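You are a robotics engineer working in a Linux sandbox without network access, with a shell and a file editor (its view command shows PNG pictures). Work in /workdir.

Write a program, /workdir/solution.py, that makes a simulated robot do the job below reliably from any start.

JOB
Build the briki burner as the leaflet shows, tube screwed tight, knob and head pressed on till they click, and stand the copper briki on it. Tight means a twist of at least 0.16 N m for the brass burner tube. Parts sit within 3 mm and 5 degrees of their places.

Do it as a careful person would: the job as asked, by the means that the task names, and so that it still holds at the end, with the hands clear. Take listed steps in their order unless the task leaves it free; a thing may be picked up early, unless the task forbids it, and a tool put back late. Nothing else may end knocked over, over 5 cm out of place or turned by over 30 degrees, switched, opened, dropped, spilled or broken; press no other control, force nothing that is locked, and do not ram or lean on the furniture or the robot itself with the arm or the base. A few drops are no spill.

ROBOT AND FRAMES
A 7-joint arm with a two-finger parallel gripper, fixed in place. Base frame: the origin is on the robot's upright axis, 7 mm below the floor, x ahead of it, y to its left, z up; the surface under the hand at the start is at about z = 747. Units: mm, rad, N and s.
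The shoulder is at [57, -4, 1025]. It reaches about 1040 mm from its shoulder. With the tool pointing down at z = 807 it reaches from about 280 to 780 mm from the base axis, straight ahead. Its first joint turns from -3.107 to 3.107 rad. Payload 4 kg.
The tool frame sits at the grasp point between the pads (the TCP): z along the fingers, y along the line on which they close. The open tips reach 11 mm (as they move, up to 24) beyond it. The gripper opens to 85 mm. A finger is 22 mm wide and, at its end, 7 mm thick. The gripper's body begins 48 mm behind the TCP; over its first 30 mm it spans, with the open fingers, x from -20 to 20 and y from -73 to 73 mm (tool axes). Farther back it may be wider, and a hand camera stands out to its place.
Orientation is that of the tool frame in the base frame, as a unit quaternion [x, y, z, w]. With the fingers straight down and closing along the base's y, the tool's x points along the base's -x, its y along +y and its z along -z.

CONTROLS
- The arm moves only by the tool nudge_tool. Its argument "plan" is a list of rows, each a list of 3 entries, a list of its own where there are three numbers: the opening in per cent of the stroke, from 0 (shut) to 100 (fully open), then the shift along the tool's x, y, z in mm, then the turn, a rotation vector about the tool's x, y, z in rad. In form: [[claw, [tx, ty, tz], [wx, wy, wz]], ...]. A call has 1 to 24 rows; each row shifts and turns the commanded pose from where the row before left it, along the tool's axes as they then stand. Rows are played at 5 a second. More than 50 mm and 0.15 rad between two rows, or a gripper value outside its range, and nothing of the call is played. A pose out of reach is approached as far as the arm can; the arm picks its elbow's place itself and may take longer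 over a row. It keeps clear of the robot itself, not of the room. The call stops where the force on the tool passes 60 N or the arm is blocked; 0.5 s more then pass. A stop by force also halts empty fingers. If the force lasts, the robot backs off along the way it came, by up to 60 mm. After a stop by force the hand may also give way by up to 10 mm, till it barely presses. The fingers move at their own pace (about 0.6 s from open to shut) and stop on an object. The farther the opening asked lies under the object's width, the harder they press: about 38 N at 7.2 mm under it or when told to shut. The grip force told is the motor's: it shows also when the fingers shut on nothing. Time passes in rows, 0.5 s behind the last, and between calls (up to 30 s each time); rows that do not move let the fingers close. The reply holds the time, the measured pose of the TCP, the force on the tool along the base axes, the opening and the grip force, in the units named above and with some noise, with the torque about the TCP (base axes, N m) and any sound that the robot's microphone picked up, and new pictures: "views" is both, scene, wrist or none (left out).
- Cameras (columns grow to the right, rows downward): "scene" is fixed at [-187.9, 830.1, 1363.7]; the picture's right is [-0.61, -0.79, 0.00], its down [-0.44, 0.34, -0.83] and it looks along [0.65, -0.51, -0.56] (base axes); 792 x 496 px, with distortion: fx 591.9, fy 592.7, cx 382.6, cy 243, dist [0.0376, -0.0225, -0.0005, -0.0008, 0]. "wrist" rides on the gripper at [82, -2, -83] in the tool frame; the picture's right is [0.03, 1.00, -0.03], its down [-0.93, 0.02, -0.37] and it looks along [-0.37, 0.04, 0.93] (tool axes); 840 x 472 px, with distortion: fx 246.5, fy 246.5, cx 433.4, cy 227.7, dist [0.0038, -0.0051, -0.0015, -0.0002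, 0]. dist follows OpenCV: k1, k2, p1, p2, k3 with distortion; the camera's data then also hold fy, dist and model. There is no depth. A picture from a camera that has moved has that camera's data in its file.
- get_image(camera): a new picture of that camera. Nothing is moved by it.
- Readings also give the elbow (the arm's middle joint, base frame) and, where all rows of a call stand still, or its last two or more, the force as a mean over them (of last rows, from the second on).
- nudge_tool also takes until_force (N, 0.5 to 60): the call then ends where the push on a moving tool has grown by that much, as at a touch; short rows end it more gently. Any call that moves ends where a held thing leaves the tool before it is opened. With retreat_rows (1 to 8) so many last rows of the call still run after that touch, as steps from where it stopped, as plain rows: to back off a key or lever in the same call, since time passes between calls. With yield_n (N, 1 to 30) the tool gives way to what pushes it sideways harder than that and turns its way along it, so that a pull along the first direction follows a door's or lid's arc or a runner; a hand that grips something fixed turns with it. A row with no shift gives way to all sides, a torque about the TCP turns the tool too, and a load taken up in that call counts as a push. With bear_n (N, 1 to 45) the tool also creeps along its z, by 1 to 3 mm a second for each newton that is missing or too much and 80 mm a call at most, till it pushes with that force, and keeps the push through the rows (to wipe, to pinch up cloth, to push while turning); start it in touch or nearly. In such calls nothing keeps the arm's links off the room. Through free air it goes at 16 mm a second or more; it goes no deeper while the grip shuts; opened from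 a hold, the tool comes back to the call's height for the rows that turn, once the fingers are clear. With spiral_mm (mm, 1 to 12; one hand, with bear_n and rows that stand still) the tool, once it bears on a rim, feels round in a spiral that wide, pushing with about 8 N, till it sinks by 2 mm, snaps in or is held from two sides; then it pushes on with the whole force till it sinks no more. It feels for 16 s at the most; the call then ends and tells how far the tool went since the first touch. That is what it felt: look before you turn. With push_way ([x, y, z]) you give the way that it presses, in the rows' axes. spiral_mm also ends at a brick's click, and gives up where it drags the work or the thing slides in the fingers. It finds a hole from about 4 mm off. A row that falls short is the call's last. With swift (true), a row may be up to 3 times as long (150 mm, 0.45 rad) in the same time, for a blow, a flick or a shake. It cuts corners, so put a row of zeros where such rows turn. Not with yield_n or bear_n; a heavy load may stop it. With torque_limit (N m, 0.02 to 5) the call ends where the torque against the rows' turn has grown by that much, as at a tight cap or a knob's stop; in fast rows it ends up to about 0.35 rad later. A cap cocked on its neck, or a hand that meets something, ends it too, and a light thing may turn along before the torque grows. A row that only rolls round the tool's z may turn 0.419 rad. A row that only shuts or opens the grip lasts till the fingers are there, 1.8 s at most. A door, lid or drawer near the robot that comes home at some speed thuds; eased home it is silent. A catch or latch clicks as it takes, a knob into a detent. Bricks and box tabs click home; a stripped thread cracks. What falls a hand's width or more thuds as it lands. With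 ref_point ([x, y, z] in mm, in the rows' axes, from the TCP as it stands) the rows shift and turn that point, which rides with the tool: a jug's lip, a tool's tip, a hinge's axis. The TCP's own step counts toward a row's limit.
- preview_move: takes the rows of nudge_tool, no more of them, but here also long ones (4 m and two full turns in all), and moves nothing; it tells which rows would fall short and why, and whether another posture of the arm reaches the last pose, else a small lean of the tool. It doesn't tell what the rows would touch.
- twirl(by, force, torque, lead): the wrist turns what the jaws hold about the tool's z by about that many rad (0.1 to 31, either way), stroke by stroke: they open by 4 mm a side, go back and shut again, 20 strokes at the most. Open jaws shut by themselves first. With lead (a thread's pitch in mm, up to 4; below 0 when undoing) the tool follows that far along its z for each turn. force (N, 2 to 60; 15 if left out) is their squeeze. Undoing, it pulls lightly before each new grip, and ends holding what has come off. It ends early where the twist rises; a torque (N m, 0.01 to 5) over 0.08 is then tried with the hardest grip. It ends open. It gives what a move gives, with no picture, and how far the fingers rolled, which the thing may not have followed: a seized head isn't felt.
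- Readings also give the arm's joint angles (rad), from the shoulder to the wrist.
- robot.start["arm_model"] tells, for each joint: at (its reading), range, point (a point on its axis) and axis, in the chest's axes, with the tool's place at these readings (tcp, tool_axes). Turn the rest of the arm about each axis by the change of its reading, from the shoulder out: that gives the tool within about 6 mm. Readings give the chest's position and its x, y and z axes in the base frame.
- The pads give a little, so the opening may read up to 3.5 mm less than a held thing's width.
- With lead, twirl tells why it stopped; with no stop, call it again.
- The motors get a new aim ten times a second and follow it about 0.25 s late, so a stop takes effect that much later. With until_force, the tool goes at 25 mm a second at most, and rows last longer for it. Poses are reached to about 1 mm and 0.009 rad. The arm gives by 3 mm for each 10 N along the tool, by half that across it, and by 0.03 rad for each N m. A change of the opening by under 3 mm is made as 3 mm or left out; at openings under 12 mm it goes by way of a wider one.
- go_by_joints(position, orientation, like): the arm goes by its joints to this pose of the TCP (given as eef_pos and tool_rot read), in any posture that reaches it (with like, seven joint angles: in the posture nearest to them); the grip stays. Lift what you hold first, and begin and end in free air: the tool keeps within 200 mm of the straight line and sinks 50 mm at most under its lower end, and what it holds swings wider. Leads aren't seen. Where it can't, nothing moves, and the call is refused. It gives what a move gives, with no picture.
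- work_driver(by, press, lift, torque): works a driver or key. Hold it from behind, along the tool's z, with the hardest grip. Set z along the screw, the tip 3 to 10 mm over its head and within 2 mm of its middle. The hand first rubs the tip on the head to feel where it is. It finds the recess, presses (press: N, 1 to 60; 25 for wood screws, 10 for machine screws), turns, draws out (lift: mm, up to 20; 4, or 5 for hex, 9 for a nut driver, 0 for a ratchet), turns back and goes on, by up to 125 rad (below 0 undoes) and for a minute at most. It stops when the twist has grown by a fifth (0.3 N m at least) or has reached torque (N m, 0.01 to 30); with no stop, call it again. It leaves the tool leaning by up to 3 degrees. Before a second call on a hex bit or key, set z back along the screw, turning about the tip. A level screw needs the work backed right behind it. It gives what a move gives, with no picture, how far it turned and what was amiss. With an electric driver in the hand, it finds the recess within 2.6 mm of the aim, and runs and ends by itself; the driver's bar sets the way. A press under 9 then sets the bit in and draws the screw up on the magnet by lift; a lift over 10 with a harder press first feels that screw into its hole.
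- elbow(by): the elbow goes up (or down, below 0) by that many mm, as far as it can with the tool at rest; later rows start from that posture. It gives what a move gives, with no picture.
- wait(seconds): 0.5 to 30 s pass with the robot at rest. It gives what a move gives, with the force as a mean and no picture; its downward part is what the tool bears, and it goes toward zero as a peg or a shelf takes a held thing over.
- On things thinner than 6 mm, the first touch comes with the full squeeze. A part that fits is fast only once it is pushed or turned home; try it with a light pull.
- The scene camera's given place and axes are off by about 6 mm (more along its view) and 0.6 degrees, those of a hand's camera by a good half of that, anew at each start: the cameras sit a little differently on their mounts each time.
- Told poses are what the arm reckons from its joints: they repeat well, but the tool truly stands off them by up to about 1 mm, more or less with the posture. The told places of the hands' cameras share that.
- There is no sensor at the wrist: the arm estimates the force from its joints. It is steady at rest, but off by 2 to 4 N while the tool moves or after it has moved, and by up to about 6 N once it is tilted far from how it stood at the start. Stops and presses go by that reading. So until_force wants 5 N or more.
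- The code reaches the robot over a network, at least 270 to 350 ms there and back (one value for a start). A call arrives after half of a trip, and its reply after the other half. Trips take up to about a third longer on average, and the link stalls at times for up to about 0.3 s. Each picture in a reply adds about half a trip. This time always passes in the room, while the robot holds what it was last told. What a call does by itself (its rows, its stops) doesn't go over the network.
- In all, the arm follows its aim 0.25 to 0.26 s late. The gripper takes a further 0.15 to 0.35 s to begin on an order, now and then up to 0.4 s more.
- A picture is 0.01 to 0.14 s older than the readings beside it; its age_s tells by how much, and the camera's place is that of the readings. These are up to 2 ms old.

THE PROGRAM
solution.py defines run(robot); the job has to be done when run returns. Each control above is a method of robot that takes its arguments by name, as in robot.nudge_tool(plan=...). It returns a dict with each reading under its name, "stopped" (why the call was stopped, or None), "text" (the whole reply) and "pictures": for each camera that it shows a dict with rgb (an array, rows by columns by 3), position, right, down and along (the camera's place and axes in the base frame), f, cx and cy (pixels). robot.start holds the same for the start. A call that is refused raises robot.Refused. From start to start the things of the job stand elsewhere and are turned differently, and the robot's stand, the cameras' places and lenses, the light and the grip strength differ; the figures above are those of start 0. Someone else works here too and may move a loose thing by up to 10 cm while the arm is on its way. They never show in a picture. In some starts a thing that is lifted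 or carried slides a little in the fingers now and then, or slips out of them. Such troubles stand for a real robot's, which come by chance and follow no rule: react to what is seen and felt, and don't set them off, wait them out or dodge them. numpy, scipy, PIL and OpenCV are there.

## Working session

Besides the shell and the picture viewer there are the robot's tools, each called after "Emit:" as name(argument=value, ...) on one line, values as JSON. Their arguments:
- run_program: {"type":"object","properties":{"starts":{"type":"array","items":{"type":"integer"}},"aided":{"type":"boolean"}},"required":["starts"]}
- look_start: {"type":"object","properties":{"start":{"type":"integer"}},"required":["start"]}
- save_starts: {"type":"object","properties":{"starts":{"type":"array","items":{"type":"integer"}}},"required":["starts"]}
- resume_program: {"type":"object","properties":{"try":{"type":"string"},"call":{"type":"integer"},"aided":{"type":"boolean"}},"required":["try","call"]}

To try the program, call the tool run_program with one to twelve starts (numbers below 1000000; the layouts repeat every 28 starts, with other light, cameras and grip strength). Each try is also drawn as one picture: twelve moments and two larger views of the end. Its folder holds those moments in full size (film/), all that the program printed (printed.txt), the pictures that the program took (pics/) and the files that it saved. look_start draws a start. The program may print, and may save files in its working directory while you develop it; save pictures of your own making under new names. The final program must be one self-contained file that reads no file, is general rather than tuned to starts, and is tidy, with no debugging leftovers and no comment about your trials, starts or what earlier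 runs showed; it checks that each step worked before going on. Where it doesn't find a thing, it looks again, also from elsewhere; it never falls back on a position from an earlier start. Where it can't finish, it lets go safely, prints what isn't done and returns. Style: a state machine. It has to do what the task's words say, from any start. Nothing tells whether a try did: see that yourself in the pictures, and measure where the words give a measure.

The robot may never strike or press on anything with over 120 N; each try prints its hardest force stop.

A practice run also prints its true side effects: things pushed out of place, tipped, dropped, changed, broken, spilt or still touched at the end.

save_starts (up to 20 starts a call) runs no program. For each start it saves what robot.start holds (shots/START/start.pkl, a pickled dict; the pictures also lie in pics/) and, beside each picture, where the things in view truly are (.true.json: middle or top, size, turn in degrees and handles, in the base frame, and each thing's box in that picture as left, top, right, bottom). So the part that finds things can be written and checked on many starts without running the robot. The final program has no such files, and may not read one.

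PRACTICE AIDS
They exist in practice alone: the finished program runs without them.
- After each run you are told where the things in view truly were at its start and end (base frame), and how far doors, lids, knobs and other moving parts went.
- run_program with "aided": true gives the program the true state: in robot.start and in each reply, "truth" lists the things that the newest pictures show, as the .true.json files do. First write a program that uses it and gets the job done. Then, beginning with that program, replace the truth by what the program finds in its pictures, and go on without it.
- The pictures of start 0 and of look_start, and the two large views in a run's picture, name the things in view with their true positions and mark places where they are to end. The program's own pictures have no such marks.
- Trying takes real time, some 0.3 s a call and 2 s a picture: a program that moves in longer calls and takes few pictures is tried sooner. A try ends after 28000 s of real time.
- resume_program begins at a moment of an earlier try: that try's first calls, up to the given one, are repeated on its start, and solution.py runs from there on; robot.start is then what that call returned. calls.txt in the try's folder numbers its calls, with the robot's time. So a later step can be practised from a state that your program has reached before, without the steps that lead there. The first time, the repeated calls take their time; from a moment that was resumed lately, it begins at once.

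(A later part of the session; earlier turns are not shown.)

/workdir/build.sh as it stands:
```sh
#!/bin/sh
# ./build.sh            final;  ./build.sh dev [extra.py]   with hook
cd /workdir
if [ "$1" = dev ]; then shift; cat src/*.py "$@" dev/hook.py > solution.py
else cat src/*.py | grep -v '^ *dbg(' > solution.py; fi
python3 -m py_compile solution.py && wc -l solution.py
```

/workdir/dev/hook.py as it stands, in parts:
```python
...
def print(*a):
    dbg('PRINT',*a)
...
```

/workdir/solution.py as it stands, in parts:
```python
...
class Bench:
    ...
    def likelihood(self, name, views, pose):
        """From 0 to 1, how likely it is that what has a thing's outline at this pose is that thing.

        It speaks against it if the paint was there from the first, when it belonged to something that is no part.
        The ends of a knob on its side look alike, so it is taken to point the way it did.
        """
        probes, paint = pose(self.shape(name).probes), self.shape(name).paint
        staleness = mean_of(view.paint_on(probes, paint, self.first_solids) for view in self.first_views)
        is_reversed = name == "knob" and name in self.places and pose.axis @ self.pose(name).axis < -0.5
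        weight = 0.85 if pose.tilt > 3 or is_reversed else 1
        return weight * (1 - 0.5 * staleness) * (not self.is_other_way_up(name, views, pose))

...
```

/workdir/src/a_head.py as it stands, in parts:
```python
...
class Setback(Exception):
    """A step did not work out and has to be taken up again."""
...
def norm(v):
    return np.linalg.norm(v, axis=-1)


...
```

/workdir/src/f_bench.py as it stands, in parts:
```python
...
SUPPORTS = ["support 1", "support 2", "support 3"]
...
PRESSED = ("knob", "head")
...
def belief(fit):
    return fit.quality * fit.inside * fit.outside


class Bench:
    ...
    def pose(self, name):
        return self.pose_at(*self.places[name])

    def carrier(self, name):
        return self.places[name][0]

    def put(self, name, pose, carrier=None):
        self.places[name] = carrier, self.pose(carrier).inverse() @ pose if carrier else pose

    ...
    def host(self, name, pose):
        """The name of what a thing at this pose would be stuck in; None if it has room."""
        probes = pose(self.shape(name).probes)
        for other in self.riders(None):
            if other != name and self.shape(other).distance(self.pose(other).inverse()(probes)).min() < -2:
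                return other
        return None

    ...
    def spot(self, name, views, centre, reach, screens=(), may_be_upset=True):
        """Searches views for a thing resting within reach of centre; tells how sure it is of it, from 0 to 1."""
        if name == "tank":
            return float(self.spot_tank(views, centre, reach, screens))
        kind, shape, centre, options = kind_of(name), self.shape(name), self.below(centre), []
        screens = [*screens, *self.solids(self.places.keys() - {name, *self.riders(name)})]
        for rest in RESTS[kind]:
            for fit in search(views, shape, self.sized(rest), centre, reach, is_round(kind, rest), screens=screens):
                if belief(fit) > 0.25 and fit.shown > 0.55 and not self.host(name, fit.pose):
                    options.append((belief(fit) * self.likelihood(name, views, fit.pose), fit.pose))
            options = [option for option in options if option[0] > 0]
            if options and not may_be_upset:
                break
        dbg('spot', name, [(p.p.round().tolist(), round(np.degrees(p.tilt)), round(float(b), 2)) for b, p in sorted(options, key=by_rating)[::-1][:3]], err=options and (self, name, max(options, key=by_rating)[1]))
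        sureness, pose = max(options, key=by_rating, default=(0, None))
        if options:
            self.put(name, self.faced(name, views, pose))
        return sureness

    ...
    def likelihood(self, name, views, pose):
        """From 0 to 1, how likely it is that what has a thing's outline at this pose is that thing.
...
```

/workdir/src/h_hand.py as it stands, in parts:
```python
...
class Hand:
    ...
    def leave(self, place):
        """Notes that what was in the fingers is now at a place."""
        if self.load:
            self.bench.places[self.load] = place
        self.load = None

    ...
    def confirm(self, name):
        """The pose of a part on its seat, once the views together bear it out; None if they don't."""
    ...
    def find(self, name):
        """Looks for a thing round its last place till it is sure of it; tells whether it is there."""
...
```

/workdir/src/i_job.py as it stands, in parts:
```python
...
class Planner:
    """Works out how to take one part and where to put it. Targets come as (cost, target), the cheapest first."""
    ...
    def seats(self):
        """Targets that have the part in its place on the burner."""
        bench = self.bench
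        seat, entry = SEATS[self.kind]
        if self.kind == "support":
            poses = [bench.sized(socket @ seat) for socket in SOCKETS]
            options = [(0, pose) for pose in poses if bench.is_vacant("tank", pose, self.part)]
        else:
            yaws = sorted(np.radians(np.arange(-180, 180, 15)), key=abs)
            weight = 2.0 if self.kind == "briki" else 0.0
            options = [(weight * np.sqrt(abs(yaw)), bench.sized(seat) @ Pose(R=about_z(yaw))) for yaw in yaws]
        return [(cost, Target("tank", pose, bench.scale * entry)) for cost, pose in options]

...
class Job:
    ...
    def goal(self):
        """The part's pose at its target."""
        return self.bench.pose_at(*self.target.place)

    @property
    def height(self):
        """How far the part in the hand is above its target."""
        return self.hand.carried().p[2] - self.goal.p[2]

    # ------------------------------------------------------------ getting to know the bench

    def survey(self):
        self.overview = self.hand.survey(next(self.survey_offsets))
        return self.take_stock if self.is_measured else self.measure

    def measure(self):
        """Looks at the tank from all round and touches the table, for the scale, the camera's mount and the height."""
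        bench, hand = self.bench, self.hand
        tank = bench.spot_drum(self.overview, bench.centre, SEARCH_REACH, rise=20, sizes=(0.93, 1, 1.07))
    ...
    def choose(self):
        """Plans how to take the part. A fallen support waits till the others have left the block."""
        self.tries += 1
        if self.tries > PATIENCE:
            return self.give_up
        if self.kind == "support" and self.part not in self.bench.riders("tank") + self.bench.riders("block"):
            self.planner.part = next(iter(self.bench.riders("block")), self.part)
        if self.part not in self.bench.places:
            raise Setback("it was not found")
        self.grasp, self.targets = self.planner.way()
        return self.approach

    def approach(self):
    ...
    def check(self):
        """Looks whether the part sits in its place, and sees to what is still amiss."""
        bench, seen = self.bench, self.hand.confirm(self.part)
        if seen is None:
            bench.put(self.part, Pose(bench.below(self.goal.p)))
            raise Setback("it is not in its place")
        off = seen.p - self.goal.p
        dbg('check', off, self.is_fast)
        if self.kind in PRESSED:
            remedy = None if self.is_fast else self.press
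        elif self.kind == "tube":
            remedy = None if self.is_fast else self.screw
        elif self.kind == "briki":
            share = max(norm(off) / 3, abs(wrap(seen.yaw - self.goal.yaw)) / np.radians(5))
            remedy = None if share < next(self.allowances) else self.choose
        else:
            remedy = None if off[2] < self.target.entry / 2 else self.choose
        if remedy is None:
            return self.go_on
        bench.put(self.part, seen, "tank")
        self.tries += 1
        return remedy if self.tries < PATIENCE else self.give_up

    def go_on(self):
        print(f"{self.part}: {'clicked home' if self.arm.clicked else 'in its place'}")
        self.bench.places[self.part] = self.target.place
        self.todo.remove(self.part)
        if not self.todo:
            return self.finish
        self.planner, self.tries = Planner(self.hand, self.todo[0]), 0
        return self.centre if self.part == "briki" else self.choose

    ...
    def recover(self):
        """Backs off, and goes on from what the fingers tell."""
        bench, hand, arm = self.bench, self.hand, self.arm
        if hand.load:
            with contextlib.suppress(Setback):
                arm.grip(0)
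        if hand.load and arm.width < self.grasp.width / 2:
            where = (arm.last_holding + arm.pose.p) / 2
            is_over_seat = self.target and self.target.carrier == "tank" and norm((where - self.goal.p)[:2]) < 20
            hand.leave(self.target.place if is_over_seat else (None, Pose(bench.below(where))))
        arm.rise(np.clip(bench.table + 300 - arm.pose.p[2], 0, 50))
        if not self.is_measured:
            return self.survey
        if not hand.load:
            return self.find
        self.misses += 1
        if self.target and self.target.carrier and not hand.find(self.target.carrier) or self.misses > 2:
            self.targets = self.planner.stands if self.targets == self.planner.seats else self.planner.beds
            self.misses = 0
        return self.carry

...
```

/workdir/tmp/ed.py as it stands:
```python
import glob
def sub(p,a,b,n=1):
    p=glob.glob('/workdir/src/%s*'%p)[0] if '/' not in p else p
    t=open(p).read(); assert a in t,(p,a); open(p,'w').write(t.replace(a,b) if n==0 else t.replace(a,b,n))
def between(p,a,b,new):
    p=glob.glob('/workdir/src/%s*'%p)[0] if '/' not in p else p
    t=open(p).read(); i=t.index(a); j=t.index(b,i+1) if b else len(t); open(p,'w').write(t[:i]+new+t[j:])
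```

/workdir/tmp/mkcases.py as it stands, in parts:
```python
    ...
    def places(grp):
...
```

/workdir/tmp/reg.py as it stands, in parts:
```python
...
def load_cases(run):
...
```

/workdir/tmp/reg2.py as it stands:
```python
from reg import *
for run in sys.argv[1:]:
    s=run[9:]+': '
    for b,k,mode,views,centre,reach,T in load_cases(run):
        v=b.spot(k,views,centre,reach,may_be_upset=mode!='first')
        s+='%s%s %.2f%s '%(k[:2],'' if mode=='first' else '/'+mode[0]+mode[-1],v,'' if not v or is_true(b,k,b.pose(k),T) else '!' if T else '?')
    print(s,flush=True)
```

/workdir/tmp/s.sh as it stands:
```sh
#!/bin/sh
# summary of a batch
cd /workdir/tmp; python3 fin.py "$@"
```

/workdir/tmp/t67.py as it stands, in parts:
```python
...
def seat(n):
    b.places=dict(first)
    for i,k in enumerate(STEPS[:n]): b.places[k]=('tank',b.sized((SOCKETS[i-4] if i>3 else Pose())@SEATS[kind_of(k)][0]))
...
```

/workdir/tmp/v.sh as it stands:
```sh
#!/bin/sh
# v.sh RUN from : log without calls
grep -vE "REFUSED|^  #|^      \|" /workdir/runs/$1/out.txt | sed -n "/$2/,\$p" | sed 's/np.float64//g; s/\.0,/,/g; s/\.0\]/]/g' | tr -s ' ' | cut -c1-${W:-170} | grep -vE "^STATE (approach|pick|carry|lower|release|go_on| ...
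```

Emit:
resume_program(try="052_start146", call=103, aided=true)

```text
start 146: the program ran to its end; ended at 2097 s after 766 calls; force stops 0; side effects: none; picture: runs/055_start146/film.png
truly, at the start (base frame, mm): blue burner tank middle [609.0, 334.0, 767.0], turned 118.0 degrees; steel wind shield middle [413.0, 478.0, 739.0], turned -58.0 degrees; black pot support middle [607.0, 138.0, 785.0], turned -40.0 degrees; black pot support middle [634.0, 169.0, 785.0], turned -40.0 degrees; black pot support middle [660.0, 201.0, 785.0], turned -40.0 degrees; copper briki middle [790.0, 242.0, 784.0], turned -49.0 degrees; black valve knob middle [369.0, 384.0, 740.0], turned 87.0 degrees; brass burner tube middle [707.0, 445.0, 743.0], turned 130.0 degrees; brass burner head middle [509.0, 203.0, 740.0], turned 179.0 degrees; brass thumb nut middle [135.0, 519.0, 739.0], turned -77.0 degrees; brass thumb nut middle [78.0, 565.0, 739.0], turned 13.0 degrees; blue trough lid middle [344.0, 599.0, 745.0], turned 53.0 degrees; batter trough middle [210.0, 684.0, 755.0], turned 48.0 degrees; batter sieve middle [282.0, 646.0, 742.0], turned 48.0 degrees; brass nozzle middle [21.0, 694.0, 761.0], turned -42.0 degrees; nozzle bar middle [162.0, 741.0, 746.0], turned 48.0 degrees
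truly, at the end (base frame, mm): blue burner tank middle [607.0, 333.0, 767.0], turned 118.0 degrees; steel wind shield middle [607.0, 333.0, 843.0], turned -95.0 degrees; black pot support middle [607.0, 138.0, 785.0], turned -40.0 degrees; black pot support middle [634.0, 169.0, 785.0], turned -40.0 degrees; black pot support middle [660.0, 201.0, 785.0], turned -40.0 degrees; copper briki middle [790.0, 242.0, 784.0], turned -49.0 degrees; black valve knob middle [650.0, 356.0, 789.0], turned 142.0 degrees; brass burner tube middle [607.0, 333.0, 821.0], turned 107.0 degrees; brass burner head middle [607.0, 333.0, 848.0], turned 165.0 degrees; brass thumb nut middle [135.0, 519.0, 739.0], turned -77.0 degrees; brass thumb nut middle [78.0, 565.0, 739.0], turned 13.0 degrees; batter trough middle [210.0, 684.0, 755.0], turned 48.0 degrees; brass nozzle middle [21.0, 694.0, 761.0], turned -42.0 degrees; batter sieve middle [282.0, 646.0, 742.0], turned 48.0 degrees; brass nozzle middle [-3.0, 715.0, 761.0], turned -42.0 degrees; blue trough lid middle [344.0, 599.0, 745.0], turned 53.0 degrees
```

```bash
cd /workdir; tmp/s.sh 055; tmp/v.sh 055_start146 "STATE" | sed -n '1,/PRINT knob: clicked/p' | cut -c1-160 | head -90; grep -h "^pushed\|^pressed" runs/05[45]*/out.txt
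```

```text
055_start146 L6 t2097 F34 snaps3 ref225 briki off165.8 yaw-137 tilt0 dz 1 1 -0 -0 -39,-39,-39 -139
     1 head: it is not in its place
     1 heard: pop
     1 head: it is not in its place
     2 head: it is no longer where it was seen
     1 head: there is no clear way for the hand
     9 head: it is no longer where it was seen
     1 Not done: head, support 1, support 2, support 3, briki.
STATE survey knob
STATE take_stock knob
spot drum (array([608.82, 334.6 , 730.26]), (0.711048897133629))
tank [ 0.11 0.05 0. -0. ] q 1.00 n 205 shown 0.97 ERR [-0.1 0.7 0. ] -0.4 tilt 0
tank [0.11 0.05 0. 0.01] q 1.00 n 205 shown 0.97 ERR [-0.1 0.7 0. ] -0.4 tilt 0
spot block [([647, 159, 730], 0, 0.71), ([647, 159, 730], 0, 0.71), ([647, 159, 730], 0, 0.71)] 
slots [0.89 0.97 0.92]
spot briki [([762, 275, 730], 0, 0.76), ([762, 275, 730], 0, 0.42)] ERR [ 0.3 0.7 -0.1] 0.1 tilt 0
spot head [([509, 203, 730], 0, 0.96), ([716, 435, 730], 0, 0.3)] ERR [-0. 0.2 0. ] 0.0 tilt 0
spot shield [([413, 478, 730], 0, 0.91)] ERR [-0. 0.3 -0.6] 0.0 tilt 0
spot tube [([727, 424, 747], 98, 0.85)] ERR [ 1.4 0.9 -0.3] -0.3 tilt 98
spot knob [([556, 481, 750], 180, 0.79), ([563, 484, 743], 90, 0.72), ([555, 489, 743], 90, 0.67)] ERR [0.1 0.5 0. ] 0.0 tilt 180
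grasp seats inf None
grasp stands inf None
grasp beds 1.85 2.36
sight knob [0.01 0.15 0. 0. ] q 0.98 in 0.69 shown 1.00 ERR [0.1 0.7 0. ] 0.0 tilt 180
sight knob [-0.01 -0.16 0. 0. ] q 0.88 in 0.74 shown 1.00 ERR [0.1 0.5 0. ] 0.0 tilt 180
height 0.9 entry 0.0
 TRUE knob [-0.92 0.07 -0.07] tilt 105 vs 105 w 26.5
STATE find knob
spot knob [([567, 468, 743], 90, 0.8), ([567, 468, 743], 90, 0.8), ([555, 483, 743], 90, 0.71)] ERR [-0.3 0.6 -0.6] 0.0 tilt 90
spot knob [([567, 468, 743], 90, 0.86), ([567, 468, 743], 90, 0.86), ([555, 482, 743], 90, 0.62)] ERR [-0.3 0.2 -0.6] 0.0 tilt 90
grasp seats inf None
grasp stands 1.10 0.92
sight knob [0.4 0.09 0. 0. ] q 0.98 in 0.81 shown 1.00 ERR [ 0.1 0.3 -0.6] 0.0 tilt 90
sight knob [-0.48 -0.65 0. -0.04] q 0.76 in 0.87 shown 1.00 ERR [-0.1 -0.1 -0.6] 0.0 tilt 90
height 0.6 entry 0.0
 TRUE knob [ 0.1 -0.25 -0.53] tilt 2 vs 0 w 26.9
grasp seats 0.41 0.00
sight knob [-0.07 0.34 0. 0. ] q 0.85 in 0.89 shown 1.00 ERR [0.2 0.6 0. ] 0.0 tilt 0
sight knob [-1.01 -0.63 0. 0. ] q 0.74 in 0.73 shown 1.00 ERR [-0.8 -0.1 0. ] 0.0 tilt 0
 TRUE knob [0.71 0.26 0.6 ] tilt 0 vs 0 w 26.5
tank [-0.6 -0.35 0. -0. ] q 1.00 n 117 shown 1.00 ERR [-0.7 0.3 0. ] -0.4 tilt 0
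 TRUE knob [0.57 0.52 0.1 ] tilt 0 vs 0 w 26.5
tank [-0.22 -0.17 0. -0. ] q 1.00 n 128 shown 0.89 ERR [-0.9 0.1 0. ] -0.4 tilt 0
height 11.1 entry 12.6
 TRUE knob [1.75 0.01 0.1 ] tilt 0 vs 0 w 26.5
pushed 1.5 False
STATE check knob
seated knob [1.2 1.29 4.61 0. ] q 0.85 in 0.66 shown 1.00 1 ERR [1. 1.2 2.7] 0.0 tilt 0
seated knob [0.64 1.03 3.75 0. ] q 0.81 in 0.83 shown 1.00 2 ERR [0.4 0.9 1.8] 0.0 tilt 0
check [0.64 1.03 3.75] False
STATE press knob
pressed 0.36990365560131977 True
STATE check knob
seated knob [1.13 0.15 1.12 0. ] q 0.95 in 0.69 shown 1.00 1 ERR [1.5 1.1 4.9] 0.0 tilt 0
check [1.77 1.17 4.87] True
PRINT knob: clicked home
pushed -0.3 True
pushed 1.5 False
pressed 0.36990365560131977 True
pushed 4.8 False
pressed -0.20188650236480044 True
pushed 4.8 False
pressed -0.4018865023647322 True
```

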